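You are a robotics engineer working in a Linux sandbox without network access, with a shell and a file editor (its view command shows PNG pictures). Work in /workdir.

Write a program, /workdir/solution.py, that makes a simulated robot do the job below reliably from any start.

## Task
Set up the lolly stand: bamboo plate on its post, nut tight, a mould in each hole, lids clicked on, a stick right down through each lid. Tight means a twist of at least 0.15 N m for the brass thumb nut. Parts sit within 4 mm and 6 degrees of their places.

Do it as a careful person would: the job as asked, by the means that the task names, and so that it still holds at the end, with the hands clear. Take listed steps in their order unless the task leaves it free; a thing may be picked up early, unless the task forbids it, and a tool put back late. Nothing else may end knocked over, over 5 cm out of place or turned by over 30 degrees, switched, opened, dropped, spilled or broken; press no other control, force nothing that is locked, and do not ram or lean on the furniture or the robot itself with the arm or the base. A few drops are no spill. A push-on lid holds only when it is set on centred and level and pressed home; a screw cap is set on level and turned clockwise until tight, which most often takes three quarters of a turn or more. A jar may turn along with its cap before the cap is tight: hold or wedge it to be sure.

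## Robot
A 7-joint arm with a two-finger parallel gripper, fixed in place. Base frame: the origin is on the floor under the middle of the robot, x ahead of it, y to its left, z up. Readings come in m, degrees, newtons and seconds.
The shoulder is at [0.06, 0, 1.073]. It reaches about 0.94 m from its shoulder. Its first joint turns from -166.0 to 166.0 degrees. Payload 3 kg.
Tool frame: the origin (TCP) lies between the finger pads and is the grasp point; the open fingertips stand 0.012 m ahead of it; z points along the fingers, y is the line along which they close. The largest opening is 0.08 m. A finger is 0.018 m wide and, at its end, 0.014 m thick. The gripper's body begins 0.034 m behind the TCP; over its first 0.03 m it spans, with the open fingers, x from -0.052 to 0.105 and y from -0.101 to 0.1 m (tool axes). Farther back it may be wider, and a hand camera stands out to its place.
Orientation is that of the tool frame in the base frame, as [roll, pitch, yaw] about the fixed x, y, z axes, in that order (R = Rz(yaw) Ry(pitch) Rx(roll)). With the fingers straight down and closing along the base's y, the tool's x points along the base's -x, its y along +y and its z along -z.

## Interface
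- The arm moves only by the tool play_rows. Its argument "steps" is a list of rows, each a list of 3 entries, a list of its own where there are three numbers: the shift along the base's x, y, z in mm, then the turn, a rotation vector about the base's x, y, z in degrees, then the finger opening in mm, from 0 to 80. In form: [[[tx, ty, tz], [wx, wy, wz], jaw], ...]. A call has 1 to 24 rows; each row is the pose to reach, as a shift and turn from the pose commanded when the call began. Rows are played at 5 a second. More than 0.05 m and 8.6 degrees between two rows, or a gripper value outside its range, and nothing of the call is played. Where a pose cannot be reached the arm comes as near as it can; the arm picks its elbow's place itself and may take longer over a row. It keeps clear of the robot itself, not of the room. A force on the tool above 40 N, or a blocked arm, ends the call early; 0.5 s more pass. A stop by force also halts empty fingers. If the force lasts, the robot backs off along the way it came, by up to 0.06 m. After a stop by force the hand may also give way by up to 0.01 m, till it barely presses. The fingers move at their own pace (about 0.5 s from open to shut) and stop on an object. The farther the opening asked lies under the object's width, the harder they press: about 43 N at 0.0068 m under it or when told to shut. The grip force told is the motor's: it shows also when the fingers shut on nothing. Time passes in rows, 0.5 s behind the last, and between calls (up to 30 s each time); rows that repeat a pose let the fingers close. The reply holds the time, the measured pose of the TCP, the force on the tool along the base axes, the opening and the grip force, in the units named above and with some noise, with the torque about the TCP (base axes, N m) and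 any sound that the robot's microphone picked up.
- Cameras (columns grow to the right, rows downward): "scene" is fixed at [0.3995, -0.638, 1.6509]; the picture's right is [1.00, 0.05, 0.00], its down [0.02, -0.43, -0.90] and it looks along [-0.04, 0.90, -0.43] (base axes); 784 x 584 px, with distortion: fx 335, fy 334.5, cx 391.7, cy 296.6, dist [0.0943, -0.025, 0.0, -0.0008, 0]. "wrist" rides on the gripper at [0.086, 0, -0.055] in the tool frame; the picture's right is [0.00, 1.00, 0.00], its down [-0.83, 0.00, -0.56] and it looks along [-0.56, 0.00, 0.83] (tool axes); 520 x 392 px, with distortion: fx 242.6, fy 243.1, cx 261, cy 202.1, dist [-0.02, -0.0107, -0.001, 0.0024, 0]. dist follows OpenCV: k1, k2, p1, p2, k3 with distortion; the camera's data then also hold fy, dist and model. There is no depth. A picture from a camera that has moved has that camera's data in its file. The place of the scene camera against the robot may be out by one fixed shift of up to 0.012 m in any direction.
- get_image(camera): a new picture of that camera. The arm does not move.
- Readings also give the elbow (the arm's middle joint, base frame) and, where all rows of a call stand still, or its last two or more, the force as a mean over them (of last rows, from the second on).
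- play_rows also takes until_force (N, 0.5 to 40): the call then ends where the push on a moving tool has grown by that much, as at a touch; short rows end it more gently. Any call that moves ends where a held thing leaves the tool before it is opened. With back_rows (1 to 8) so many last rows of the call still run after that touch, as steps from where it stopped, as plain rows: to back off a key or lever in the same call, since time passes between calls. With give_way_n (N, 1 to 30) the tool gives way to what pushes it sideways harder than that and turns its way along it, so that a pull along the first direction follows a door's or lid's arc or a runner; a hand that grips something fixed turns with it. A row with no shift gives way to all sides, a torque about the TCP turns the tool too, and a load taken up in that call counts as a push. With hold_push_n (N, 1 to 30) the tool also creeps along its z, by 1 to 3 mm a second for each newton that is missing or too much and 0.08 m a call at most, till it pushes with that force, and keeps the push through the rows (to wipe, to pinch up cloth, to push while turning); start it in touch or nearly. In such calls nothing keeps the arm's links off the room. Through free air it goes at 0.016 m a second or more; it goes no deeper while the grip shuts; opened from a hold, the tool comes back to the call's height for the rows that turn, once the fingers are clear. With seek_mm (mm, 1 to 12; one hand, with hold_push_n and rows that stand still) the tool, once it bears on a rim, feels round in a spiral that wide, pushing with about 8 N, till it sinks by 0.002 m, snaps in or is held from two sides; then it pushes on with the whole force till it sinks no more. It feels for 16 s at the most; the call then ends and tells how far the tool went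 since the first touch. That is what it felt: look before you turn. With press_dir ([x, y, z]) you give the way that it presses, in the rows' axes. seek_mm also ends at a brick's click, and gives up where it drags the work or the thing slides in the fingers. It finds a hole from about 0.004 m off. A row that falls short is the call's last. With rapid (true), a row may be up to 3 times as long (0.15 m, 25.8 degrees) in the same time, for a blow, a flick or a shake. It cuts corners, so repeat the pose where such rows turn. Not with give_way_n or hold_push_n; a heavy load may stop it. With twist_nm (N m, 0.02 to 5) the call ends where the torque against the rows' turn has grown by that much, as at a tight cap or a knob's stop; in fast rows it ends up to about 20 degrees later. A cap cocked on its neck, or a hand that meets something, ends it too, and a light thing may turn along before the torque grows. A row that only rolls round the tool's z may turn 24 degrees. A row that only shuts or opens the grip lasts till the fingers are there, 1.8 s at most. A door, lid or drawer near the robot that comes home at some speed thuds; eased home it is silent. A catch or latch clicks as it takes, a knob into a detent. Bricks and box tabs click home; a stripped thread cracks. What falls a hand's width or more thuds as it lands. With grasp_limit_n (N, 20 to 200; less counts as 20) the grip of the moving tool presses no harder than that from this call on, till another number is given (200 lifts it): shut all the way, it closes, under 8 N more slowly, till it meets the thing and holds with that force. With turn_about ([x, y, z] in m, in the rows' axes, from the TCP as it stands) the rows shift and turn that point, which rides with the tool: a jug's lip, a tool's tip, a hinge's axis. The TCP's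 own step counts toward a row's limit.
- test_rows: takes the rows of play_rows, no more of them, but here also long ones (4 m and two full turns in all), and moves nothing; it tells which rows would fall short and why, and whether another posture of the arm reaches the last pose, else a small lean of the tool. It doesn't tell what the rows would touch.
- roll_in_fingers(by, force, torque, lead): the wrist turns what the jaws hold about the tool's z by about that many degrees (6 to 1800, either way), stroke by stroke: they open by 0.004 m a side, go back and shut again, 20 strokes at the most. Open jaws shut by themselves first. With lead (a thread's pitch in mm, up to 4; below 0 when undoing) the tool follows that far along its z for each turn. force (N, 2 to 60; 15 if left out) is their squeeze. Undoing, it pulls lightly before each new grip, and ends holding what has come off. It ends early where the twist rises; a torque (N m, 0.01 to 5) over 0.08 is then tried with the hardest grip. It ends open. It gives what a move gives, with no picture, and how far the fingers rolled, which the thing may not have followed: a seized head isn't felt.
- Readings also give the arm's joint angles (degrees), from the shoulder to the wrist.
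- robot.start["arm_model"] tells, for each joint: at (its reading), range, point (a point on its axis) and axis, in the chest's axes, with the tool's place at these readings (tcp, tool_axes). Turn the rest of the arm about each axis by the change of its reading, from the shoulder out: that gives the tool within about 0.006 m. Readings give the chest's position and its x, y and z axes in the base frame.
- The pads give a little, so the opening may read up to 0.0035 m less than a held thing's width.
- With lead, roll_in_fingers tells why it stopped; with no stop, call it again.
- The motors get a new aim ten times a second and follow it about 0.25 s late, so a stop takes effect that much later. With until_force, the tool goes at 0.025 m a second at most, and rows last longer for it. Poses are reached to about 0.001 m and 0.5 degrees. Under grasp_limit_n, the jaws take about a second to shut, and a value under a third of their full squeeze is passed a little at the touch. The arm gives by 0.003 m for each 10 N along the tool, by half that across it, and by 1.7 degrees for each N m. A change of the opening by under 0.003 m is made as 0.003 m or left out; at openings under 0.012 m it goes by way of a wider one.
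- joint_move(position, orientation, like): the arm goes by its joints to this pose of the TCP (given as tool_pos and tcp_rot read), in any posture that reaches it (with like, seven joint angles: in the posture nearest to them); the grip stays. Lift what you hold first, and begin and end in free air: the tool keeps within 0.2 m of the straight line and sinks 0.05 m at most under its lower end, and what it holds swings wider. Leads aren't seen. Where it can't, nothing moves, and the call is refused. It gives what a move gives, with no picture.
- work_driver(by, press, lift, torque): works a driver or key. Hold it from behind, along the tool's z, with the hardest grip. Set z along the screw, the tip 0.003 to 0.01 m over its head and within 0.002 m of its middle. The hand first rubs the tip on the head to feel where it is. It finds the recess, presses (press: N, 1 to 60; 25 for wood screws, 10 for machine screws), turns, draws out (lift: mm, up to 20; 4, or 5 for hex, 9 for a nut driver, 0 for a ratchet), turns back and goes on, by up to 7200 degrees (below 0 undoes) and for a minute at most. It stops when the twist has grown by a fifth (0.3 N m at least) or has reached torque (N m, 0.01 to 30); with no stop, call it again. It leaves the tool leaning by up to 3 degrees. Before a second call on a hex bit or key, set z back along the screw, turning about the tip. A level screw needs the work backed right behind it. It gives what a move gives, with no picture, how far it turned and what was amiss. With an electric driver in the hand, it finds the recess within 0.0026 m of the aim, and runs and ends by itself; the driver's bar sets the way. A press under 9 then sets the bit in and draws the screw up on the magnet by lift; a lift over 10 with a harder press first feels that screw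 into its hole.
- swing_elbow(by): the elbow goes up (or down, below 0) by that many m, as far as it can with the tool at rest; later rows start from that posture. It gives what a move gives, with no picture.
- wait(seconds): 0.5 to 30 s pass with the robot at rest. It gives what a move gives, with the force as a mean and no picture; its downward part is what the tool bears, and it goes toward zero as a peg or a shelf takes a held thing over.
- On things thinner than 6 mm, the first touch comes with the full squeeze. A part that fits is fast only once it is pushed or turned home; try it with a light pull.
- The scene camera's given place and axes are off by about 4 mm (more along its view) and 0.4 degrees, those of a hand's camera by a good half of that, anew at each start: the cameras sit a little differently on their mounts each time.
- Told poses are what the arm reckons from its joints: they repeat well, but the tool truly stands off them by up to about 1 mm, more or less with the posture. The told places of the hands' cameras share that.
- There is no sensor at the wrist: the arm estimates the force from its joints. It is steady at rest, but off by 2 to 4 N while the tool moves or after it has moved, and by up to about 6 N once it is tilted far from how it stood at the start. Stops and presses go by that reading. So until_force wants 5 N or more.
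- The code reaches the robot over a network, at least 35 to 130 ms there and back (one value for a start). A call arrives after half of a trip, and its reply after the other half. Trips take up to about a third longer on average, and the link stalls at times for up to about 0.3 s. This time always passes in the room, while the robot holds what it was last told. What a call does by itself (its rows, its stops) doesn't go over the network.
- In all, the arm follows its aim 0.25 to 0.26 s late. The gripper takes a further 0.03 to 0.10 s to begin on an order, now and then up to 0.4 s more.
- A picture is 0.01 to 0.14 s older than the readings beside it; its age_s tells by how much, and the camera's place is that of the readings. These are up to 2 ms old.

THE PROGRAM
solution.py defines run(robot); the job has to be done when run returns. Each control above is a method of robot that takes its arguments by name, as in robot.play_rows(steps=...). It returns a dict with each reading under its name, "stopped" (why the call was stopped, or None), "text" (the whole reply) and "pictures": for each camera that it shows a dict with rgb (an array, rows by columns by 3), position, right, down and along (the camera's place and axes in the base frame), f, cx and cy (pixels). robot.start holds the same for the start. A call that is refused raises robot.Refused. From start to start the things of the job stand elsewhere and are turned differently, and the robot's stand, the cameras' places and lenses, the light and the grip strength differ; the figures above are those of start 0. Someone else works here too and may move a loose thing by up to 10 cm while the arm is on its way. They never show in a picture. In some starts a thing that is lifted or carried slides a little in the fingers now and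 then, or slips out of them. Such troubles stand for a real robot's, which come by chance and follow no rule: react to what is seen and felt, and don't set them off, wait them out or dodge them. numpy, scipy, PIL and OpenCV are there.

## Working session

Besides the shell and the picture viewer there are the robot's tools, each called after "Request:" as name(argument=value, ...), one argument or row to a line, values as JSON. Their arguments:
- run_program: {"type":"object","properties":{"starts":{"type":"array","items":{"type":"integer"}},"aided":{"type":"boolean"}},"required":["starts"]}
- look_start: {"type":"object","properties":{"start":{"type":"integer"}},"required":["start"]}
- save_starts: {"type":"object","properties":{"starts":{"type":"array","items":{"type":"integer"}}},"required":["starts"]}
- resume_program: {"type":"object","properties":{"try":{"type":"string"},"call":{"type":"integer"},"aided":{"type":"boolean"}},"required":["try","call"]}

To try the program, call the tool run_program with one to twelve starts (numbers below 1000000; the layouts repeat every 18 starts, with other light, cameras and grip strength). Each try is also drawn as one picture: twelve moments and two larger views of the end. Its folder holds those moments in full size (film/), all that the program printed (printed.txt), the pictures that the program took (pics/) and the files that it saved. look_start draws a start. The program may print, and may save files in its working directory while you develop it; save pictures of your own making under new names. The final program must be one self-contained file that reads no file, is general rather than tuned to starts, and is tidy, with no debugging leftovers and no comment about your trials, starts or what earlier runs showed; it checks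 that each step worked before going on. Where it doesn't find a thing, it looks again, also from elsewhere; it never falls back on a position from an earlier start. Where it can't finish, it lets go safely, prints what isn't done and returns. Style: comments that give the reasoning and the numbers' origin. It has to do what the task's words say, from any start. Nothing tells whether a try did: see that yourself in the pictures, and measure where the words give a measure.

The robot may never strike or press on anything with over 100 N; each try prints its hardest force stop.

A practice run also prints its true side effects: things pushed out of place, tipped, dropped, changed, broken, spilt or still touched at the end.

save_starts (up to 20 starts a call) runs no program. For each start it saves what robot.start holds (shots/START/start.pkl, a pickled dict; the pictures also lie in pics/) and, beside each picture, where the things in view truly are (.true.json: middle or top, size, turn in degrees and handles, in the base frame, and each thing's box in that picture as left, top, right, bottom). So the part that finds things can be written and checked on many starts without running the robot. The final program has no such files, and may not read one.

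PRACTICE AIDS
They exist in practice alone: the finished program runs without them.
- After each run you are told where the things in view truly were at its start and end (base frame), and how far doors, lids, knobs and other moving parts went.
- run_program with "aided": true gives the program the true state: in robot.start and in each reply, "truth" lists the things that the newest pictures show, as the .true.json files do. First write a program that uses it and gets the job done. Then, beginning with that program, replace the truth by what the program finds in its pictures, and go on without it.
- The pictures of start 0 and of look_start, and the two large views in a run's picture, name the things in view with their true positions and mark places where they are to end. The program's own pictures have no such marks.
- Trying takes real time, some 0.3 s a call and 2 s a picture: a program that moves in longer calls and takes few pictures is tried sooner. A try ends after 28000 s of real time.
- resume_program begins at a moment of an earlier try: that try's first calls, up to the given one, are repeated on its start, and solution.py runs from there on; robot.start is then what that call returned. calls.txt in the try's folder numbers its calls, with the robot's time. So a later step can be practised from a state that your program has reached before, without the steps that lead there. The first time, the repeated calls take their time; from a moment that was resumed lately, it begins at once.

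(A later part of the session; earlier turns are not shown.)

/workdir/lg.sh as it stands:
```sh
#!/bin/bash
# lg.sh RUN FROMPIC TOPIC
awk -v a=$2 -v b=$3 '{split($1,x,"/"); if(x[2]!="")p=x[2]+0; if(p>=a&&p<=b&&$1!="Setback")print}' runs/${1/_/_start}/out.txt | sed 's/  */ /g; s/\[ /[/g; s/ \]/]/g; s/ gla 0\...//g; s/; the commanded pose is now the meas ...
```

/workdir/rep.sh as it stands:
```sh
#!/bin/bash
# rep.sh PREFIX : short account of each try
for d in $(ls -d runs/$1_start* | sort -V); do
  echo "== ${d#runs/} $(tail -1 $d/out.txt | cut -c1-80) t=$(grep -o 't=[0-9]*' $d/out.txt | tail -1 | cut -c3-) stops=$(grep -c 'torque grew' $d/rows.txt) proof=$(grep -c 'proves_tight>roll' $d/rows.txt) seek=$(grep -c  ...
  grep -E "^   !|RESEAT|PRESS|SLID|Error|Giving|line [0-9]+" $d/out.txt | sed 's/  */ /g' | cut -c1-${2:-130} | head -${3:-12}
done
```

```bash
cd /workdir && cat src/h_hand.py src/g_bench.py src/g_plan.py
```

```text
# ---------------------------------------------------------------------------- handling
class Handler:
    """Looks at things, picks them up, carries them and sets them down."""

    HOVER = 0.06            # from this height the camera sees a part whole and unhidden
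    HEADROOM = 0.012
    CARRY = 0.035           # clears boards and saucers; from here a part that slips falls gently

    def __init__(self, robot):
        self.robot, self.arm, self.eye, self.bench = robot, Arm(robot), Eye(), Bench()
        self.held = None        # the part in the hand, posed in the tool frame
        self.width = None       # across which it is gripped
        self.origin = None      # the pose from which the held part was taken
        self.misreading = None  # what the camera made of the held part when its place was known
        self.failed = []        # poses of the hand at which a grip did not work

    @property
    def grasp(self):
        return Grasp(self.held.pose.inverse(), self.width)

    # ------------------------------------------------------------------------ moving
    def outline(self, hand):
        """Points all over the hand and its load."""
        points = hand_points(round(self.arm.opening, 3) if self.held else self.arm.jaw)
        if self.held:
            low, high = self.held.shape.points.min(0), self.held.shape.points.max(0)
            points = np.vstack([points, self.held.pose(box(*zip(low, high), 0.012))])
        return hand(points)

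    def cleared(self, hand):
        """The pose, raised till the hand and its load are clear of all known things."""
        blocks = self.bench.blocks()
        while clearance(self.outline(hand), blocks) < self.HEADROOM:
            hand = hand.raised(0.004)
        return hand

    def cruising(self, hand):
        """The pose at its travelling height. The empty hand goes far, so it keeps glass-high."""
        floor = WORKTOP + (self.CARRY if self.held else GLASS_HEIGHT + self.HEADROOM)
        return self.cleared(hand.raised(floor - self.outline(hand)[:, 2].min()))

    def travel(self, goal):
        """Goes up, across and down. A load stays low, and is raised only where it has to be."""
        start, top = self.arm.aim, goal.p[2]
        way = [start] + self.arm.between(start, goal, 0.02)
        needs = np.array([self.cruising(pose).p[2] for pose in way])
        needs = top + 0.008 * np.ceil((needs - top) / 0.008 - 0.1)      # few steps, not many
        needs = np.maximum(needs[:-1], needs[1:] if self.held else needs.max())
        levels = np.minimum(np.maximum.accumulate(needs), np.maximum.accumulate(needs[::-1])[::-1])
        levels = np.maximum(levels, min(start.p[2], top))
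        corners = [start.at_height(levels[0])] if levels[0] > start.p[2] + 0.001 else []
        for pose, before, after in zip(way[1:], levels, levels[1:]):
            if before != after:
                corners += [pose.at_height(before), pose.at_height(after)]
        if levels[-1] > top or (self.held and levels[-1] < top):
            corners.append(goal.at_height(levels[-1]))
        self.arm.move(*corners, goal, step=0.03 if self.held else self.arm.ROW_SHIFT)

    def rise(self, height):
        self.arm.move(self.arm.aim.at_height(max(self.arm.aim.p[2], WORKTOP + height)))

    # ------------------------------------------------------------------------ looking
    def holds(self, width):
        """Whether the fingers stand at this width; the pads give by up to 3.5 mm."""
        return max(width - 0.004, 0.001) < self.arm.opening < width + 0.0015

    def notice_loss(self):
        lost = self.held is not None and not self.holds(self.width)
        if lost:
            self.held = None
        return lost

    def look(self):
        if self.notice_loss():
            raise Setback("the part has slipped out of the fingers")
        picture = self.robot.get_image(camera="wrist")["pictures"]["wrist"]
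        return View(self.eye, picture, self.arm.pose, self.arm.opening, self.held)

    def look_from(self, hand):
        self.travel(hand)
        if not self.held and hand.p[2] > WORKTOP + 0.22:    # a joint move may sink by 0.05
            self.arm.untwist()
        return self.look()

    def two_looks(self, hand, height):
        """Pictures from this height, back along the hand's axis, and from 7 cm beside that."""
        back = hand.shifted(hand.R[:, 2] * height / min(hand.R[2, 2], -0.7))
        side = 0.07 * unit(hand.R[:, 1] * [1, 1, 0])
        aside = max(back.shifted(side), back.shifted(-side), key=self.arm.spare_reach)
        aside = max(aside, self.cruising(aside), key=lambda pose: pose.p[2])
        return [self.look_from(aside), self.look_from(self.cleared(back))]

    def measured(self, thing, views, motions=None, enough=FOUND):
        """The thing as these close pictures show it; without motions, however it may lie."""
        blocks = self.bench.blocks(but=thing)
        if motions is None:
            seen, motions = fit_stray([thing], views, blocks, search=14), ON_WORKTOP
        else:
            seen = fit(thing, views, motions, blocks, search=14)
        if thing.kind == "lid" and not seen.fallen:
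            seen = fit(slot_found(seen, views), views, motions, blocks, search=2)
        if seen.support < enough:
            raise Setback(f"the {thing.kind} is not where it should be")
        return seen

    def sighted(self, view):
        """The held part as this picture shows it. It can slide, but only along the pads."""
        thing, axes = replace(self.held, pose=view.hand @ self.held.pose), view.hand.R
        motions = freedom([0.003, 0.001, 0.003], [0.5] * 3, axes)
        if thing.kind != "plate":       # a small part's distance from the camera is ill seen
            motions = np.vstack([motions[1], np.r_[0.003 * thing.pose.R[:, 2], 0, 0, 0]])
        if thing.kind == "stick":
            swings = [np.cross(thing.pose.R[:, 2], axes[:, 1])]
            if self.origin.lean > 30:       # held by the pads' corners, it will rather swivel
                motions, swings = motions[:1], swings + [3 * axes[:, 1]]
            lever = thing.middle - view.hand(0.012 * UP)
            motions = np.vstack([motions, np.c_[np.cross(np.radians(swings), lever), swings]])
        seen = fit(thing, [view], motions, search=14, in_hand=True)
        return view.hand.inverse() @ seen.pose if seen.support > FOUND else None

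    def follow_load(self, view):
        """Takes note of a slide in the fingers. True if there was one."""
        seen, before = self.sighted(view), self.held.pose
        if seen is None or self.misreading is None:
            return False
        seen, rough = seen.shifted(-self.misreading), self.held.kind in ROUND
        slid = np.linalg.norm(seen.p - before.p) > 3 * (0.0012 if rough else 0.0004)  # the scatter
        if slid or not rough:
            self.held = replace(self.held, pose=seen)
        return slid

    # ------------------------------------------------------------------------ gripping
    def approach(self, thing, grasp):
        """Hovers over a loose part and measures it. Returns it, or None if the plan is void."""
        planned = thing.pose @ grasp.hand
        self.failed.append(planned)     # until it has worked
        usual = IN_RACK if thing.kind == "stick" else ON_WORKTOP
        unsure = thing.astray or thing.kind == "nut"    # from afar its two faces look alike
        seen = self.measured(thing, self.two_looks(planned, self.HOVER), None if unsure else usual)
        self.bench.forget(thing)
        self.bench.loose.append(seen)
        if thing.kind in ROUND and unsure:      # its spin is arbitrary, so the planned one is kept
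            spin = turn_between(thing.pose.R[:, 2], seen.pose.R[:, 2])
            seen = replace(seen, pose=Pose(seen.pose.p, spin @ thing.pose.R))
        hand = over_worktop(seen.pose @ grasp.hand, self.arm.jaw)
        if not hand.is_near(planned, 0.015, 12) or np.isinf(
                strain(self.arm, hand, self.arm.jaw, 0.0, self.bench.blocks(but=seen))):
            self.failed.pop()
            return None
        self.arm.move(hand.at_height(self.arm.aim.p[2]))
        return seen

    def drag(self, thing, grasp):
        """Presses lightly on a part with the shut fingertips and draws it along the worktop."""
        arm = self.arm
        arm.jaw = 0.0
        seen = self.approach(thing, grasp)
        if seen and arm.feel((seen.pose @ grasp.hand).raised(-0.010)):
            arm.play(arm.between(arm.aim, arm.aim.shifted(grasp.drag), 0.004),
                     hold_push_n=6, press_dir=[0, 0, -1])
            arm.aim = arm.pose
            raise Setback(f"the {thing.kind} had to be drawn clear first")

    def pick(self, thing, grasp):
        """Grips a loose part. False if it lies otherwise than was planned for."""
        arm, bench = self.arm, self.bench
        arm.jaw = grasp.width + JAW_PLAY
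        seen = self.approach(thing, grasp)
        if seen is None:
            return False
        self.close_on(seen, over_worktop(seen.pose @ grasp.hand, arm.jaw), grasp.width)
        self.failed.pop()
        bench.forget(seen)
        if thing.kind != "stick" and not seen.astray:
            bench.vacated.append(seen.middle)
        self.held, self.origin = Thing(thing.kind, arm.aim.inverse() @ seen.pose), seen.pose
        self.width, self.misreading = grasp.width, np.zeros(3)
        if thing.kind in ROUND:         # round edges mislead from so near
            sight = self.sighted(self.look())
            self.misreading = sight and sight.p - self.held.pose.p
        if seen.pose.lean < 45 and seen.elevation > 0.002:      # out of a slot or hole, endwise
            depth = RACK[2] if thing.kind == "stick" else DEPTH[thing.kind]
            arm.move(arm.aim.shifted(depth * seen.pose.R[:, 2]), step=0.015)
        return True

    def close_on(self, thing, hand, width):
        """Comes straight down to the grip by feel, and shuts the fingers."""
        arm = self.arm
        flat = thing.kind == "stick" and thing.pose.lean > 60
        touched = arm.feel(hand.raised(0.002 * flat), force=8, step=0.005)
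        if touched and arm.pose.p[2] > max(hand.p[2] + 0.003, flat * (thing.middle[2] + 0.016)):
            raise Setback(f"the hand met something on its way to the {thing.kind}")
        if flat:        # a lying stick is so thin that the fingertips have to touch what it lies on
            if not touched:
                arm.feel(hand.raised(-0.006), step=0.0015)
            arm.move(hand.at_height(arm.pose.p[2] + 0.0002))        # eases the pressure
        arm.set_jaw(0)
        if not self.holds(width):
            arm.set_jaw(width + JAW_PLAY)
            raise Setback(f"the fingers missed the {thing.kind}")

    def lower(self, target):
        """Lowers the held part by feel. Returns how far over the target it came to bear."""
        end = target @ self.grasp.hand
        self.arm.feel(end.raised(-0.007), step=0.004)
        if self.notice_loss():
            raise Setback("the part has slipped out of the fingers")
        return self.arm.pose.p[2] - end.p[2]

    def release(self):
        self.held = None
        self.arm.set_jaw(self.width + JAW_PLAY)
        self.arm.move(self.arm.aim.raised(0.03), step=0.015)

    def free_poses(self, thing, grasp):
        """Ways to put a round part down where another has stood, with a cost for neighbours."""
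        if thing.kind not in ROUND:
            return []
        blocks = self.bench.blocks(but=thing)
        rooms = [(min(block.distance(np.r_[p[:2], WORKTOP][None])[0] for block in blocks), p)
                 for p in self.bench.vacated]
        places = [(0.1 / room, p) for room, p in sorted(rooms, key=lambda pair: -pair[0])[:4]
                  if room > 0.035]
        return resting_poses(thing, grasp, places)

    def put_down(self):
        """Sets the held part on a free place of the worktop, or else back where it was."""
        kind, last_resort = self.held.kind, (100.0, self.origin)
        poses = self.free_poses(Thing(kind, self.origin), self.grasp) + [last_resort]
        target = best_target(self.arm, self.grasp, poses, 0.03, self.bench.blocks(),
                             self.arm.aim)[1] or self.origin
        self.travel((target @ self.grasp.hand).raised(0.03))
        self.lower(target)
        part = Thing(kind, target, 1.0)
        self.bench.loose.append(part if target is self.origin else grounded(squared(part, 45)))
        self.release()
# ---------------------------------------------------------------------------- the bench
class Bench:
    """What is known to stand where."""

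    RADIUS = 0.48           # the work area: what an arm covers from one place

    def __init__(self):
        self.centre = None
        self.stand = None       # its pose; what is fitted moves along with it
        self.fitted = {}        # (kind, place along the stand): yaw on the stand
        self.loose = []         # everything else
        self.vacated = []       # places from which parts were taken, and which are thus free
        self.first_views = None

    @property
    def missing(self):
        return [step for step in STEPS if step not in self.fitted]

    def seated(self, kind, x=0.0, yaw=None):
        yaw = self.fitted.get((kind, x), 0.0) if yaw is None else yaw
        return Thing(kind, self.stand @ upright(x, 0, SEAT.get(kind, 0.0), yaw))

    def all_loose(self, kind):
        return [thing for thing in self.loose if thing.kind == kind]

    def blocks_on(self, stand):
        """The room that the fitted parts would take with the stand in this pose."""
        return [block for kind, x in self.fitted
                for block in Thing(kind, stand @ upright(x, 0, SEAT[kind])).blocks]

    def blocks(self, but=None):
        built = [self.seated(*key) for key in [("stand", 0.0), *self.fitted] if self.stand]
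        return [b for thing in built + self.loose if not thing.is_same(but) for b in thing.blocks]

    def forget(self, thing):
        self.loose = [other for other in self.loose if not other.is_same(thing)]

    def locate_stand(self, views):
        """Finds the stand by its dark foot, and keeps to the same end for its x axis."""
        known = [self.stand] if self.stand else []
        things = [fit(Thing("stand", pose), views, ON_WORKTOP, self.blocks_on(pose), search=5)
                  for pose in known + guesses(STANDING["stand"], views, self.centre, self.RADIUS, 4)]
        best = surest(things)[0]
        if best.support < FOUND:
            raise Setback("the stand is not to be seen")
        swing = best.pose.yaw - self.stand.yaw if self.stand else 0
        self.stand = best.pose @ upright(yaw=wrap(swing, 180) - swing)

    def standing(self, kind, known, views):
        """All that may be an upright thing of this kind, where such were before or elsewhere."""
        blocks = self.blocks()
        if kind == "stick":     # hard to see from straight above, so little support is demanded
            slots = [rack.pose @ upright(x, 0, RACK_FLOOR, 90)
                     for rack in self.all_loose("rack") for x in RACK_SLOTS]
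            return [surest([fit(Thing(kind, slot @ turned([lean, 0, 0])), views, IN_RACK, blocks,
                                search=4) for lean in (0, -6, 6)])[0] for slot in slots]
        things = [fit(t, views, ON_WORKTOP, blocks, search=3) for t in known if not t.astray]
        return plausible(things + find(STANDING[kind], views, self.centre, self.RADIUS, blocks),
                         blocks)

    def strays(self, kind, known, views):
        """All that may be a fallen part of this kind: in two views, but not in the first ones."""
        blocks = self.blocks()
        things = [fit_stray([t], views, blocks, search=4) for t in known if t.astray]
        area = self.centre, self.RADIUS, blocks
        if kind in ("nut", "lid"):
            things += stray_discs(kind, views, *area)
        elif kind == "mould":
            things += stray_moulds(views, self.first_views, *area)
        elif kind == "stick":       # the strips beside the plate's holes look just like sticks
            things += [stick for stick in stray_sticks(views, *area)
                       if clearance(stick.middle[None], self.seated("plate").blocks) > 0.008]
        things = plausible(things, blocks)
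        for x in HOLES:
            if kind == "mould" and (kind, x) not in self.fitted:
                things += wedged_moulds(self.seated(kind, x), views, blocks)
        return [t for t in things if t.astray
                and sum(support(t, [view], blocks) > FOUND / 2 for view in views) > 1
                and support(t, self.first_views, blocks, presumed=0.5) < 0.6 * t.support]

    def review(self, views):
        """Strikes off the fitted moulds and lids that have been knocked askew since."""
        plate = self.seated("plate")
        plate = fit(plate, views, ON_WORKTOP, self.blocks(but=plate), search=4)
        if ("plate", 0.0) not in self.fitted or plate.support < SURE:
            return
        self.stand = plate.pose.at_height(WORKTOP)      # the plate has some play on the post
        for x in HOLES:
            for kind in [kind for kind in ("lid", "mould") if (kind, x) in self.fitted][:1]:
                part = self.seated(kind, x)
                seen = fit(part, views, ANYHOW, self.blocks(but=part))
                # A lid is 0.05 over the plate, so this is 4 of the 6 degrees that are allowed.
                if seen.support > SURE and apart(seen.top, part.top) > 0.0035:
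                    del self.fitted[kind, x]

    def update(self, views, held):
        """Finds everything anew; parts of the kind that is needed next also where they fell."""
        self.locate_stand(views)
        before, self.loose = self.loose, []
        self.review(views)
        needed = [kind for kind, _ in self.missing[:1] if self.first_views]
        used = [kind for kind, _ in self.fitted] + ([held.kind] if held else [])
        for kind in ("plate", "rack", "lid", "nut", "mould", "stick", "glass"):
            wanted = SHAPES[kind].count - used.count(kind)
            if wanted:
                known = [thing for thing in before if thing.kind == kind]
                things = surest(self.standing(kind, known, views), wanted)
                if kind in needed:
                    things = surest(things + self.strays(kind, known, views), wanted + 2)
                self.loose += things
        self.first_views = self.first_views or views


# ---------------------------------------------------------------------------- planning
JAW_PLAY = 0.010            # the open fingers pass a part by 5 mm on each side
TIP_GAP = 0.0018            # the fingertips keep this far over the worktop
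# How far a part sinks, from where its foot passes the top of what takes it, to its seat.
DEPTH = {"plate": STUD_TOP - SEAT["plate"], "nut": STUD_TOP - SEAT["nut"],
         "mould": SEAT["nut"] - SEAT["mould"], "lid": LID_OVERLAP,
         "stick": SEAT["lid"] + LID_HEIGHT - SEAT["stick"]}


@dataclass(eq=False)
class Grasp:
    hand: Pose              # in the frame of the part
    width: float
    cost: float = 0.0
    drag: np.ndarray = None     # if set, the part is only pressed on and drawn this far


def over_worktop(hand, jaw):
    """The pose, raised if need be so that the fingertips keep off the worktop."""
    tips = hand(np.vstack([finger(jaw, side) for side in (1, -1)]))
    return hand.raised(max(0, WORKTOP + TIP_GAP - tips[:, 2].min()))


def grip_places(thing):
    """Where on a part the fingers may close, each place with its cost."""
    if thing.kind == "plate":
        return [(abs(x) / 0.03, (x, 0, PLATE[2])) for x in np.linspace(-0.06, 0.06, 9)]
    if thing.kind in ("nut", "lid"):
        return [(0.0, (0, 0, 0.006 if thing.kind == "lid" else 0.010))]     # the rim's middle
    ends = (0.010, 0.025, 0.040, 0.055) if thing.fallen else (0.0085,)
    return [(end / 0.01, (0, 0, thing.shape.height - end)) for end in ends]


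def grasps(thing):
    """The ways to hold a part; the fingers always close square to its axis."""
    width, headings, tilts, back = GRIP_WIDTH[thing.kind], (0, 180), range(-30, 51, 10), 0.0
    if thing.kind in ("nut", "lid"):        # the fingertips must not reach past its foot
        back = 0.0078 if thing.kind == "lid" or thing.fallen else 0.0038
    elif thing.fallen:      # held near the fingertips, it leaves the hand more room to turn
        back = 0.005
    if thing.fallen:
        tilts = range(-180, 180, 10 if thing.kind == "mould" else 5)
    if thing.kind in ROUND and abs(wrap(thing.pose.lean, 180)) < 20:
        headings = range(0, 360, 20 if thing.fallen else 10)
    elif thing.kind in ROUND:       # banking lifts one end of the hand over what is near
        headings = [side + bank for side in headings for bank in range(-20, 21, 10)]
    elif thing.kind == "stick" and abs(thing.pose.R[2, 1]) > 0.1:       # it lies on its flat
        width, headings = STICK[0], (90, 270)
    for (cost, place), heading, tilt in product(grip_places(thing), headings, tilts):
        hand = thing.pose @ Pose(np.array(place), hand_axes(heading, tilt)) @ upright(z=-back)
        slant = 180 - hand.lean
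        if slant < 62:
            # A slanting finger holds a low part by one corner only, so there slant costs more.
            cost += slant / (15 if thing.shape.height > 0.05 else 6) + 10 * abs(hand.R[2, 1])
            yield Grasp(thing.pose.inverse() @ over_worktop(hand, width + JAW_PLAY), width, cost)


def resting_poses(thing, grasp, places):
    """The (cost, pose) pairs for putting down a part that was gripped as it lay.

    Close to the worktop the hand can turn by little over 90 degrees, so a part that is upside
    down is first set on its side. It settles by itself from well under its tipping angle.
    """
    goal, pairs = 90 if thing.pose.lean > 105 else 0, []
    for tilt in range(-45, 76, 5):
        part = Thing(thing.kind, Pose(np.zeros(3), hand_axes(0, tilt) @ grasp.hand.R.T))
        miss = wrap(part.pose.lean, 90)
        lean = round(part.pose.lean - miss)
        pose = grounded(part).pose.shifted(-part.middle * [1, 1, 0])
        lowest = (pose @ grasp.hand)(hand_points(grasp.width))[:, 2].min()
        if (abs(miss) <= {"nut": 16, "lid": 3 if lean else 21}.get(thing.kind, 5)
                and lean < thing.pose.lean + 45 and lowest > WORKTOP):
            pairs += [(cost + abs(miss) / 2 + 40 * (lean > goal),
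                       upright(*place[:2], 0, heading) @ pose)
                      for cost, place in places for heading in range(0, 360, 20)]
    return pairs


def strain(arm, hand, jaw, lift, blocks):
    """What it costs to bring the hand straight down by lift to this pose; inf if it can't be."""
    if not (arm.reaches(hand) and arm.reaches(hand.raised(lift))):
        return np.inf
    points = np.vstack([hand(hand_points(jaw)), arm.wrist(hand) + WRIST_POINTS])
    gap = clearance(points, [block for block in blocks if apart(block.pose.p, hand.p) < 0.35])
    if gap < 0.001 or points[:, 2].min() < WORKTOP:
        return np.inf
    return ((max(0, 0.014 - gap) / 0.004) ** 2
            + (max(0, 0.040 - arm.spare_reach(hand.raised(lift + 0.04))) / 0.015) ** 2
            + max(0, 35 - arm.spare_roll(hand)) / 15)


def best_target(arm, grasp, targets, lift, blocks, start):
    """Of the (cost, pose) pairs that a part may be put at, the easiest for a hand from start."""
    best = np.inf, None
    swings = [(cost + abs(arm.split(pose @ grasp.hand)[0] - arm.split(start)[0]) / 300, pose)
              for cost, pose in targets]
    for cost, pose in sorted(swings, key=lambda pair: pair[0]):
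        if cost < best[0]:
            cost += strain(arm, pose @ grasp.hand, grasp.width + JAW_PLAY, lift, blocks)
            best = min(best, (cost, pose), key=lambda pair: pair[0])
    return best


def best_grasp(arm, thing, targets_of, lift, blocks, failed):
    """The cost and grasp by which the thing gets to one of its targets most easily."""
    picks, best = [], (np.inf, None)
    for grasp in grasps(thing):
        hand = thing.pose @ grasp.hand
        repeats = sum(hand.is_near(other, 0.02, 20) for other in failed)
        picks.append((grasp.cost + 5 * repeats
                      + abs(arm.split(hand)[0] - arm.split(arm.aim)[0]) / 300
                      + strain(arm, hand, grasp.width + JAW_PLAY, 0.05, blocks), grasp))
    for cost, grasp in sorted(picks, key=lambda pair: pair[0]):
        if cost >= best[0] - 0.5:       # nothing much better can follow
            break
        cost += best_target(arm, grasp, targets_of(thing, grasp), lift, blocks,
                            thing.pose @ grasp.hand)[0]
        best = min(best, (cost, grasp), key=lambda pair: pair[0])
    return best


def best_drag(arm, thing, blocks, failed):
    """The cost and way to draw a part out of a tight spot under the shut fingertips."""
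    def crowding(point):        # high things count from farther off, for the hand is wide
        foot = np.r_[point[:2], WORKTOP][None]
        return sum((b.top - WORKTOP) * np.exp(-b.distance(foot)[0] / 0.05) for b in blocks)

    body, long = thing.body, thing.shape.height > 0.05
    spot = thing.pose(UP * (thing.shape.height - 0.02)) if long else thing.middle
    spot[2], room = body[:, 2].max(), min(clearance(body, blocks), 0.004) - 0.003
    shifts = circle(0.06, 0, 12)
    if thing.kind == "mould":       # sideways it would roll from under the fingers
        shifts = np.outer([-0.06, 0.06], unit(thing.pose.R[:, 2] * [1, 1, 0]))
    shifts = [shift for shift in shifts if crowding(spot + shift) < crowding(spot)
              and all(clearance(body + part * shift, blocks) > room for part in (0.3, 0.6, 1))]
    best = np.inf, None
    for shift, heading, tilt in product(shifts, range(0, 360, 20), (0, -20, 25, -35, 45)):
        hand = Pose(spot, hand_axes(heading, tilt)) @ upright(0.009 * np.sign(tilt), 0, -0.012)
        cost = (30 * crowding(spot + shift) / crowding(spot) + abs(tilt) / 10
                + 5 * sum(hand.is_near(other, 0.02, 20) for other in failed))
        if cost < best[0]:
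            cost += sum(strain(arm, hand.shifted(by), 0.0, 0.05, blocks) for by in (0, shift)) / 2
            grasp = Grasp(thing.pose.inverse() @ hand, 0.0, drag=shift)
            best = min(best, (cost, grasp), key=lambda pair: pair[0])
    return best
```

Request:
run_program(
  starts=[0,3,6,10,13,16],
  aided=true,
)

```text
start 0: the program ran to its end; ended at 680 s after 464 calls; force stops 0; side effects: none; picture: runs/019_start0/film.png
truly, at the start (base frame, m): lolly stand middle [0.493, 0.485, 0.933], turned -44.0 degrees; bamboo plate middle [0.427, 0.414, 0.904], turned -49.0 degrees; lolly mould middle [0.25, 0.513, 0.939], turned -85.0 degrees; lolly stick middle [0.748, 0.32, 0.967], turned 45.0 degrees; lolly mould middle [0.274, 0.661, 0.939], turned -71.0 degrees; lolly stick middle [0.724, 0.344, 0.967], turned 45.0 degrees; lolly mould middle [0.38, 0.614, 0.939], turned -54.0 degrees; lolly stick middle [0.697, 0.371, 0.967], turned 45.0 degrees; lolly mould middle [0.408, 0.694, 0.939], turned -12.0 degrees; lolly stick middle [0.671, 0.397, 0.967], turned 45.0 degrees; brass thumb nut middle [0.303, 0.428, 0.907], turned -86.0 degrees; slotted lid middle [0.575, 0.28, 0.911], turned -50.0 degrees; slotted lid middle [0.547, 0.209, 0.911], turned -54.0 degrees; slotted lid middle [0.629, 0.349, 0.911], turned -57.0 degrees; slotted lid middle [0.643, 0.231, 0.911], turned -60.0 degrees
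truly, at the end (base frame, m): lolly stand middle [0.493, 0.484, 0.933], turned -44.0 degrees; bamboo plate middle [0.493, 0.485, 0.95], turned -44.0 degrees; lolly mould middle [0.523, 0.455, 0.949], turned -29.0 degrees; lolly mould middle [0.425, 0.548, 0.949], turned -15.0 degrees; lolly stick middle [0.425, 0.549, 0.977], turned 49.0 degrees; lolly mould middle [0.56, 0.42, 0.949], turned -78.0 degrees; lolly stick middle [0.523, 0.456, 0.977], turned 48.0 degrees; lolly mould middle [0.462, 0.513, 0.949], turned 44.0 degrees; lolly stick middle [0.56, 0.421, 0.977], turned 48.0 degrees; brass thumb nut middle [0.493, 0.484, 0.961], turned -117.0 degrees; slotted lid middle [0.56, 0.42, 0.991], turned -133.0 degrees; slotted lid middle [0.523, 0.455, 0.991], turned -133.0 degrees; slotted lid middle [0.425, 0.548, 0.991], turned -131.0 degrees; slotted lid middle [0.462, 0.513, 0.991], turned -133.0 degrees; teaspoon middle [0.781, 0.4, 0.907], turned -37.0 degrees; kitchen scale tare button middle [0.883, 0.438, 0.919], slid to -0.0 (shut 0.0, open 0.002)
truly, parts that move: kitchen scale tare button slides from 0 (shut) to 2 (open) mm: -0 at the start, -0 to -0 on the way, -0 at the end
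 0.97 gla 0.74 gla 0.67 gla 0.60
The lolly stand is set up.

start 3: the program ran to its end; ended at 715 s after 455 calls; force stops 0; side effects: none; picture: runs/019_start3/film.png
truly, at the start (base frame, m): lolly stand middle [0.679, 0.025, 0.933], turned -87.0 degrees; bamboo plate middle [0.591, -0.014, 0.904], turned -90.0 degrees; lolly mould middle [0.569, 0.149, 0.939], turned -27.0 degrees; lolly stick middle [0.755, -0.303, 0.967], turned 0.0 degrees; lolly mould middle [0.634, 0.219, 0.939], turned 111.0 degrees; lolly stick middle [0.755, -0.27, 0.967], turned 0.0 degrees; lolly mould middle [0.791, 0.058, 0.939], turned -21.0 degrees; lolly stick middle [0.755, -0.231, 0.967], turned 0.0 degrees; lolly mould middle [0.706, 0.238, 0.939], turned -93.0 degrees; lolly stick middle [0.755, -0.195, 0.967], turned 0.0 degrees; brass thumb nut middle [0.556, 0.243, 0.907], turned -146.0 degrees; slotted lid middle [0.548, -0.198, 0.911], turned -119.0 degrees; slotted lid middle [0.571, -0.296, 0.911], turned -101.0 degrees; slotted lid middle [0.637, -0.204, 0.911], turned -55.0 degrees; slotted lid middle [0.702, -0.291, 0.911], turned -90.0 degrees
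truly, at the end (base frame, m): lolly stand middle [0.679, 0.025, 0.933], turned -87.0 degrees; bamboo plate middle [0.679, 0.025, 0.95], turned -87.0 degrees; lolly mould middle [0.681, -0.016, 0.949], turned -84.0 degrees; lolly stick middle [0.674, 0.119, 0.977], turned 0.0 degrees; lolly mould middle [0.676, 0.067, 0.949], turned 52.0 degrees; lolly stick middle [0.677, 0.067, 0.976], turned 3.0 degrees; lolly mould middle [0.685, -0.068, 0.949], turned -18.0 degrees; lolly stick middle [0.68, -0.016, 0.976], turned 4.0 degrees; lolly mould middle [0.674, 0.119, 0.949], turned -150.0 degrees; lolly stick middle [0.685, -0.069, 0.976], turned 4.0 degrees; brass thumb nut middle [0.679, 0.025, 0.961], turned -164.0 degrees; slotted lid middle [0.681, -0.016, 0.991], turned -177.0 degrees; slotted lid middle [0.676, 0.067, 0.991], turned -177.0 degrees; slotted lid middle [0.685, -0.068, 0.991], turned 4.0 degrees; slotted lid middle [0.674, 0.119, 0.991], turned 1.0 degrees; teaspoon middle [0.835, -0.27, 0.907], turned -82.0 degrees
 0.79 gla 0.64 gla 0.59 gla 0.59
The lolly stand is set up.

start 6: the program ran to its end; ended at 681 s after 438 calls; force stops 0; side effects: none; picture: runs/019_start6/film.png
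truly, at the start (base frame, m): lolly stand middle [0.364, 0.598, 0.933], turned -45.0 degrees; bamboo plate middle [0.309, 0.471, 0.904], turned -48.0 degrees; lolly mould middle [0.256, 0.781, 0.939], turned -39.0 degrees; lolly stick middle [0.642, 0.426, 0.967], turned 45.0 degrees; lolly mould middle [0.189, 0.68, 0.939], turned 31.0 degrees; lolly stick middle [0.618, 0.449, 0.967], turned 45.0 degrees; lolly mould middle [0.439, 0.662, 0.939], turned 137.0 degrees; lolly stick middle [0.591, 0.477, 0.967], turned 45.0 degrees; lolly mould middle [0.184, 0.804, 0.939], turned 33.0 degrees; lolly stick middle [0.565, 0.502, 0.967], turned 45.0 degrees; brass thumb nut middle [0.182, 0.614, 0.907], turned -48.0 degrees; slotted lid middle [0.45, 0.373, 0.911], turned -62.0 degrees; slotted lid middle [0.626, 0.359, 0.911], turned -46.0 degrees; slotted lid middle [0.497, 0.475, 0.911], turned -34.0 degrees; slotted lid middle [0.553, 0.388, 0.911], turned -22.0 degrees
truly, at the end (base frame, m): lolly stand middle [0.364, 0.598, 0.933], turned -45.0 degrees; bamboo plate middle [0.364, 0.598, 0.95], turned -45.0 degrees; lolly mould middle [0.334, 0.627, 0.949], turned -104.0 degrees; lolly mould middle [0.394, 0.569, 0.949], turned -33.0 degrees; lolly mould middle [0.43, 0.532, 0.949], turned 133.0 degrees; lolly stick middle [0.393, 0.569, 0.977], turned 46.0 degrees; lolly mould middle [0.298, 0.663, 0.949], turned -41.0 degrees; lolly stick middle [0.43, 0.532, 0.976], turned 46.0 degrees; brass thumb nut middle [0.364, 0.598, 0.961], turned -76.0 degrees; slotted lid middle [0.43, 0.532, 0.991], turned -135.0 degrees; slotted lid middle [0.334, 0.627, 0.991], turned -135.0 degrees; slotted lid middle [0.298, 0.663, 0.991], turned 46.0 degrees; slotted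 lid middle [0.394, 0.569, 0.991], turned 46.0 degrees; teaspoon middle [0.675, 0.506, 0.907], turned -37.0 degrees; kitchen scale tare button middle [0.777, 0.544, 0.919], slid to -0.0 (shut 0.0, open 0.002); dried date middle [0.572, 0.634, 0.915], turned -50.0 degrees
truly, parts that move: kitchen scale tare button slides from 0 (shut) to 2 (open) mm: -0 at the start, -0 to -0 on the way, -0 at the end
 0.79 gla 0.72 gla 0.62 gla 0.53
The lolly stand is set up.

start 10: the program ran to its end; ended at 715 s after 466 calls; force stops 0; side effects: none; picture: runs/019_start10/film.png
truly, at the start (base frame, m): lolly stand middle [0.406, 0.622, 0.933], turned -39.0 degrees; bamboo plate middle [0.31, 0.476, 0.904], turned -41.0 degrees; lolly mould middle [0.214, 0.638, 0.939], turned -118.0 degrees; lolly stick middle [0.642, 0.426, 0.967], turned 45.0 degrees; lolly mould middle [0.218, 0.818, 0.939], turned 10.0 degrees; lolly stick middle [0.618, 0.449, 0.967], turned 45.0 degrees; lolly mould middle [0.243, 0.752, 0.939], turned 15.0 degrees; lolly stick middle [0.591, 0.477, 0.967], turned 45.0 degrees; lolly mould middle [0.11, 0.859, 0.939], turned -69.0 degrees; lolly stick middle [0.565, 0.502, 0.967], turned 45.0 degrees; brass thumb nut middle [0.13, 0.656, 0.907], turned -171.0 degrees; slotted lid middle [0.427, 0.366, 0.911], turned -43.0 degrees; slotted lid middle [0.469, 0.279, 0.911], turned -45.0 degrees; slotted lid middle [0.421, 0.477, 0.911], turned -50.0 degrees; slotted lid middle [0.532, 0.386, 0.911], turned -64.0 degrees
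truly, at the end (base frame, m): lolly stand middle [0.406, 0.622, 0.933], turned -39.0 degrees; bamboo plate middle [0.406, 0.622, 0.95], turned -39.0 degrees; lolly mould middle [0.477, 0.564, 0.949], turned -146.0 degrees; lolly stick middle [0.334, 0.68, 0.976], turned 49.0 degrees; lolly mould middle [0.372, 0.647, 0.949], turned -81.0 degrees; lolly mould middle [0.438, 0.596, 0.949], turned -44.0 degrees; lolly stick middle [0.439, 0.596, 0.977], turned 52.0 degrees; lolly mould middle [0.334, 0.68, 0.949], turned -139.0 degrees; lolly stick middle [0.477, 0.565, 0.977], turned 51.0 degrees; brass thumb nut middle [0.406, 0.622, 0.961], turned 168.0 degrees; slotted lid middle [0.438, 0.596, 0.992], turned -127.0 degrees; slotted lid middle [0.334, 0.68, 0.991], turned -131.0 degrees; slotted lid middle [0.477, 0.564, 0.991], turned -129.0 degrees; slotted lid middle [0.372, 0.647, 0.991], turned -130.0 degrees; teaspoon middle [0.675, 0.506, 0.907], turned -37.0 degrees; kitchen scale tare button middle [0.777, 0.544, 0.919], slid to -0.0 (shut 0.0, open 0.002)
truly, parts that move: kitchen scale tare button slides from 0 (shut) to 2 (open) mm: -0 at the start, -0 to -0 on the way, -0 at the end
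 0.72 gla 0.66 gla 0.60 gla 0.52
The lolly stand is set up.

start 13: the program ran to its end; ended at 695 s after 445 calls; force stops 0; side effects: none; picture: runs/019_start13/film.png
truly, at the start (base frame, m): lolly stand middle [0.328, 0.497, 0.933], turned -61.0 degrees; bamboo plate middle [0.193, 0.414, 0.904], turned -67.0 degrees; lolly mould middle [0.129, 0.662, 0.939], turned 144.0 degrees; lolly stick middle [0.536, 0.32, 0.967], turned 45.0 degrees; lolly mould middle [0.07, 0.565, 0.939], turned -23.0 degrees; lolly stick middle [0.512, 0.343, 0.967], turned 45.0 degrees; lolly mould middle [0.211, 0.696, 0.939], turned 35.0 degrees; lolly stick middle [0.485, 0.371, 0.967], turned 45.0 degrees; lolly mould middle [0.126, 0.758, 0.939], turned -136.0 degrees; lolly stick middle [0.459, 0.396, 0.967], turned 45.0 degrees; brass thumb nut middle [0.029, 0.52, 0.907], turned 31.0 degrees; slotted lid middle [0.318, 0.302, 0.911], turned -25.0 degrees; slotted lid middle [0.505, 0.242, 0.911], turned -56.0 degrees; slotted lid middle [0.414, 0.349, 0.911], turned -44.0 degrees; slotted lid middle [0.355, 0.195, 0.911], turned -34.0 degrees; dried date middle [0.466, 0.528, 0.915], turned -50.0 degrees
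truly, at the end (base frame, m): lolly stand middle [0.328, 0.497, 0.933], turned -61.0 degrees; bamboo plate middle [0.328, 0.497, 0.95], turned -62.0 degrees; lolly mould middle [0.347, 0.46, 0.949], turned 81.0 degrees; lolly stick middle [0.283, 0.578, 0.976], turned 27.0 degrees; lolly mould middle [0.307, 0.535, 0.949], turned -124.0 degrees; lolly stick middle [0.307, 0.534, 0.976], turned 28.0 degrees; lolly mould middle [0.371, 0.414, 0.949], turned 34.0 degrees; lolly stick middle [0.347, 0.46, 0.976], turned 28.0 degrees; lolly mould middle [0.284, 0.578, 0.949], turned -78.0 degrees; lolly stick middle [0.371, 0.414, 0.976], turned 29.0 degrees; brass thumb nut middle [0.328, 0.497, 0.961], turned 6.0 degrees; slotted lid middle [0.371, 0.414, 0.991], turned 28.0 degrees; slotted lid middle [0.307, 0.535, 0.991], turned 28.0 degrees; slotted lid middle [0.284, 0.578, 0.991], turned 27.0 degrees; slotted lid middle [0.347, 0.46, 0.991], turned -152.0 degrees; teaspoon middle [0.569, 0.4, 0.907], turned -37.0 degrees
 0.77 gla 0.56 gla 0.53 gla 0.52
The lolly stand is set up.

start 16: the program ran to its end; ended at 708 s after 436 calls; force stops 0; side effects: none; picture: runs/019_start16/film.png
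truly, at the start (base frame, m): lolly stand middle [0.33, 0.564, 0.933], turned 129.0 degrees; bamboo plate middle [0.234, 0.442, 0.904], turned -51.0 degrees; lolly mould middle [0.124, 0.592, 0.939], turned 163.0 degrees; lolly stick middle [0.571, 0.356, 0.967], turned 45.0 degrees; lolly mould middle [0.014, 0.762, 0.939], turned -166.0 degrees; lolly stick middle [0.548, 0.379, 0.967], turned 45.0 degrees; lolly mould middle [0.264, 0.727, 0.939], turned 147.0 degrees; lolly stick middle [0.52, 0.406, 0.967], turned 45.0 degrees; lolly mould middle [0.151, 0.668, 0.939], turned 76.0 degrees; lolly stick middle [0.494, 0.432, 0.967], turned 45.0 degrees; brass thumb nut middle [0.03, 0.611, 0.907], turned 60.0 degrees; slotted lid middle [0.371, 0.324, 0.911], turned -60.0 degrees; slotted lid middle [0.501, 0.243, 0.911], turned -46.0 degrees; slotted lid middle [0.397, 0.393, 0.911], turned -42.0 degrees; slotted lid middle [0.505, 0.332, 0.911], turned -48.0 degrees; drinking glass middle [0.449, 0.675, 0.955], turned -45.0 degrees
truly, at the end (base frame, m): lolly stand middle [0.329, 0.562, 0.933], turned 129.0 degrees; bamboo plate middle [0.329, 0.563, 0.95], turned -51.0 degrees; lolly mould middle [0.356, 0.53, 0.949], turned 102.0 degrees; lolly mould middle [0.27, 0.635, 0.949], turned 133.0 degrees; lolly mould middle [0.387, 0.489, 0.949], turned 146.0 degrees; lolly stick middle [0.356, 0.531, 0.977], turned 39.0 degrees; lolly mould middle [0.302, 0.594, 0.949], turned 16.0 degrees; lolly stick middle [0.388, 0.49, 0.977], turned 38.0 degrees; brass thumb nut middle [0.329, 0.562, 0.961], turned 30.0 degrees; slotted lid middle [0.356, 0.53, 0.991], turned -142.0 degrees; slotted lid middle [0.27, 0.635, 0.991], turned -140.0 degrees; slotted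 lid middle [0.387, 0.489, 0.991], turned 38.0 degrees; slotted lid middle [0.302, 0.594, 0.991], turned 39.0 degrees; teaspoon middle [0.604, 0.435, 0.907], turned -37.0 degrees; kitchen scale tare button middle [0.706, 0.473, 0.919], slid to -0.0 (shut 0.0, open 0.002); dried date middle [0.501, 0.563, 0.915], turned -50.0 degrees
truly, parts that move: kitchen scale tare button slides from 0 (shut) to 2 (open) mm: -0 at the start, -0 to -0 on the way, -0 at the end
 0.96 gla 0.78 gla 0.60 gla 0.53
The lolly stand is set up.
```

```bash
cd /workdir && ./rep.sh 019 && ./lg.sh 019_0 0 999 "sighted|follow_load" | tail -30
```

```text
== 019_start0 The lolly stand is set up. t=653 stops=3 proof=15 seek=0 jm=0
== 019_start3 The lolly stand is set up. t=689 stops=2 proof=4 seek=0 jm=0
 ! the part has slipped out of the fingers (last fit mould 0.91)
378/119 follow_load SLID ERR [ 0.2 0.8 -0.8] yaw 0.4 tilt 0
== 019_start6 The lolly stand is set up. t=657 stops=2 proof=5 seek=0 jm=0
360/110 follow_load SLID ERR [ 1.1 -0.4 0.7] yaw 0.1 tilt 1
== 019_start10 The lolly stand is set up. t=690 stops=2 proof=4 seek=0 jm=0
 ! the plate is not where it should be (last fit plate 0.30)
300/92 press PRESS
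437/135 follow_load SLID ERR [ 0.3 -0.9 1.1] yaw 0.3 tilt 0
== 019_start13 The lolly stand is set up. t=671 stops=1 proof=7 seek=1 jm=0
368/113 follow_load SLID ERR [-0.4 0.7 -0.3] yaw -0.3 tilt 0
== 019_start16 The lolly stand is set up. t=684 stops=1 proof=3 seek=1 jm=0
349/109 choose stick [670 396 966] head 45 lean [-2 0 0] at 116 direct
353/111 measured stick 0.83 moved [0.2 0.1 0.] 0.0 lean 1.6 ERR [-0.3 -0.4 -0.8] yaw 0.2 tilt 1
356/111 close_on dz 0.2 open 2.0
362/113 measured lid 0.93 moved [1.2 -0.5 0.] 0.4 lean 0.0 ERR [-0.9 -0. 0.] yaw 0.2 tilt 0
367/114 lower stick 0.2 [1.1, 0.7, -0.3]
373/116 measured stick 0.81 moved [0.1 0. 0.] -3.7 lean 0.7 ERR [-0.8 -1. -0.5] yaw -4.6 tilt 0
373/116 secure DONE True ('stick', -0.093) t=547 cpu=38
373/116 choose stick [696 370 966] head 45 lean [-2 -9 0] at 116 direct
377/118 measured stick 0.85 moved [-0.5 -0.1 0.] 0.0 lean 1.6 ERR [-1.3 -0.2 -0.5] yaw 0.2 tilt 1
380/118 close_on dz -0.2 open 2.0
386/120 measured lid 0.93 moved [-0.2 -0.8 0.] 0.4 lean 0.0 ERR [-0.9 -0.6 0.] yaw 0.3 tilt 0
391/121 lower stick -0.3 [1.1, -0.1, 0.9]
397/123 measured stick 0.80 moved [-0.2 0.6 -0.3] -0.9 lean 1.3 ERR [-1.1 -1. -0.8] yaw -1.6 tilt 0
397/123 secure DONE True ('stick', -0.042) t=581 cpu=38
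397/123 choose stick [747 320 966] head 45 lean [-1 -10 0] at 116 direct
401/125 measured stick 0.87 moved [0.2 -0.1 0.] -0.0 lean 1.4 ERR [-0.8 0.1 -0.5] yaw 0.2 tilt 1
404/125 close_on dz 0.3 open 2.0
410/127 measured lid 0.93 moved [-0.2 0.2 0.] -0.5 lean 0.0 ERR [-0.9 -0.3 0.] yaw -1.2 tilt 0
415/128 lower stick -0.0 [0.5, 0.2, 0.3]
421/130 measured stick 0.82 moved [0.3 -0.1 0.1] 3.0 lean 0.9 ERR [-0.5 -1.4 -0.4] yaw 2.7 tilt 0
421/130 secure DONE True ('stick', 0.042) t=616 cpu=39
421/130 choose stick [723 343 966] head 45 lean [2 -9 0] at 116 direct
425/132 measured stick 0.85 moved [0.2 -0. -0.] -0.0 lean 1.8 ERR [-0.2 -0.5 -0.8] yaw 0.1 tilt 1
428/132 close_on dz 0.4 open 2.0
434/134 measured lid 0.93 moved [-0.1 0.3 0.] 0.1 lean 0.0 ERR [-0.8 0.3 0.] yaw -0.5 tilt 0
439/135 lower stick -0.1 [1.4, 0.7, -0.6]
445/137 measured stick 0.84 moved [0.7 -0.2 -0.4] 0.4 lean 1.4 ERR [-0.1 -0.9 -0.9] yaw -0.1 tilt 0
445/137 secure DONE True ('stick', 0.093) t=653 cpu=40
463/145 survey rac 0.97
The lolly stand is set up.
```

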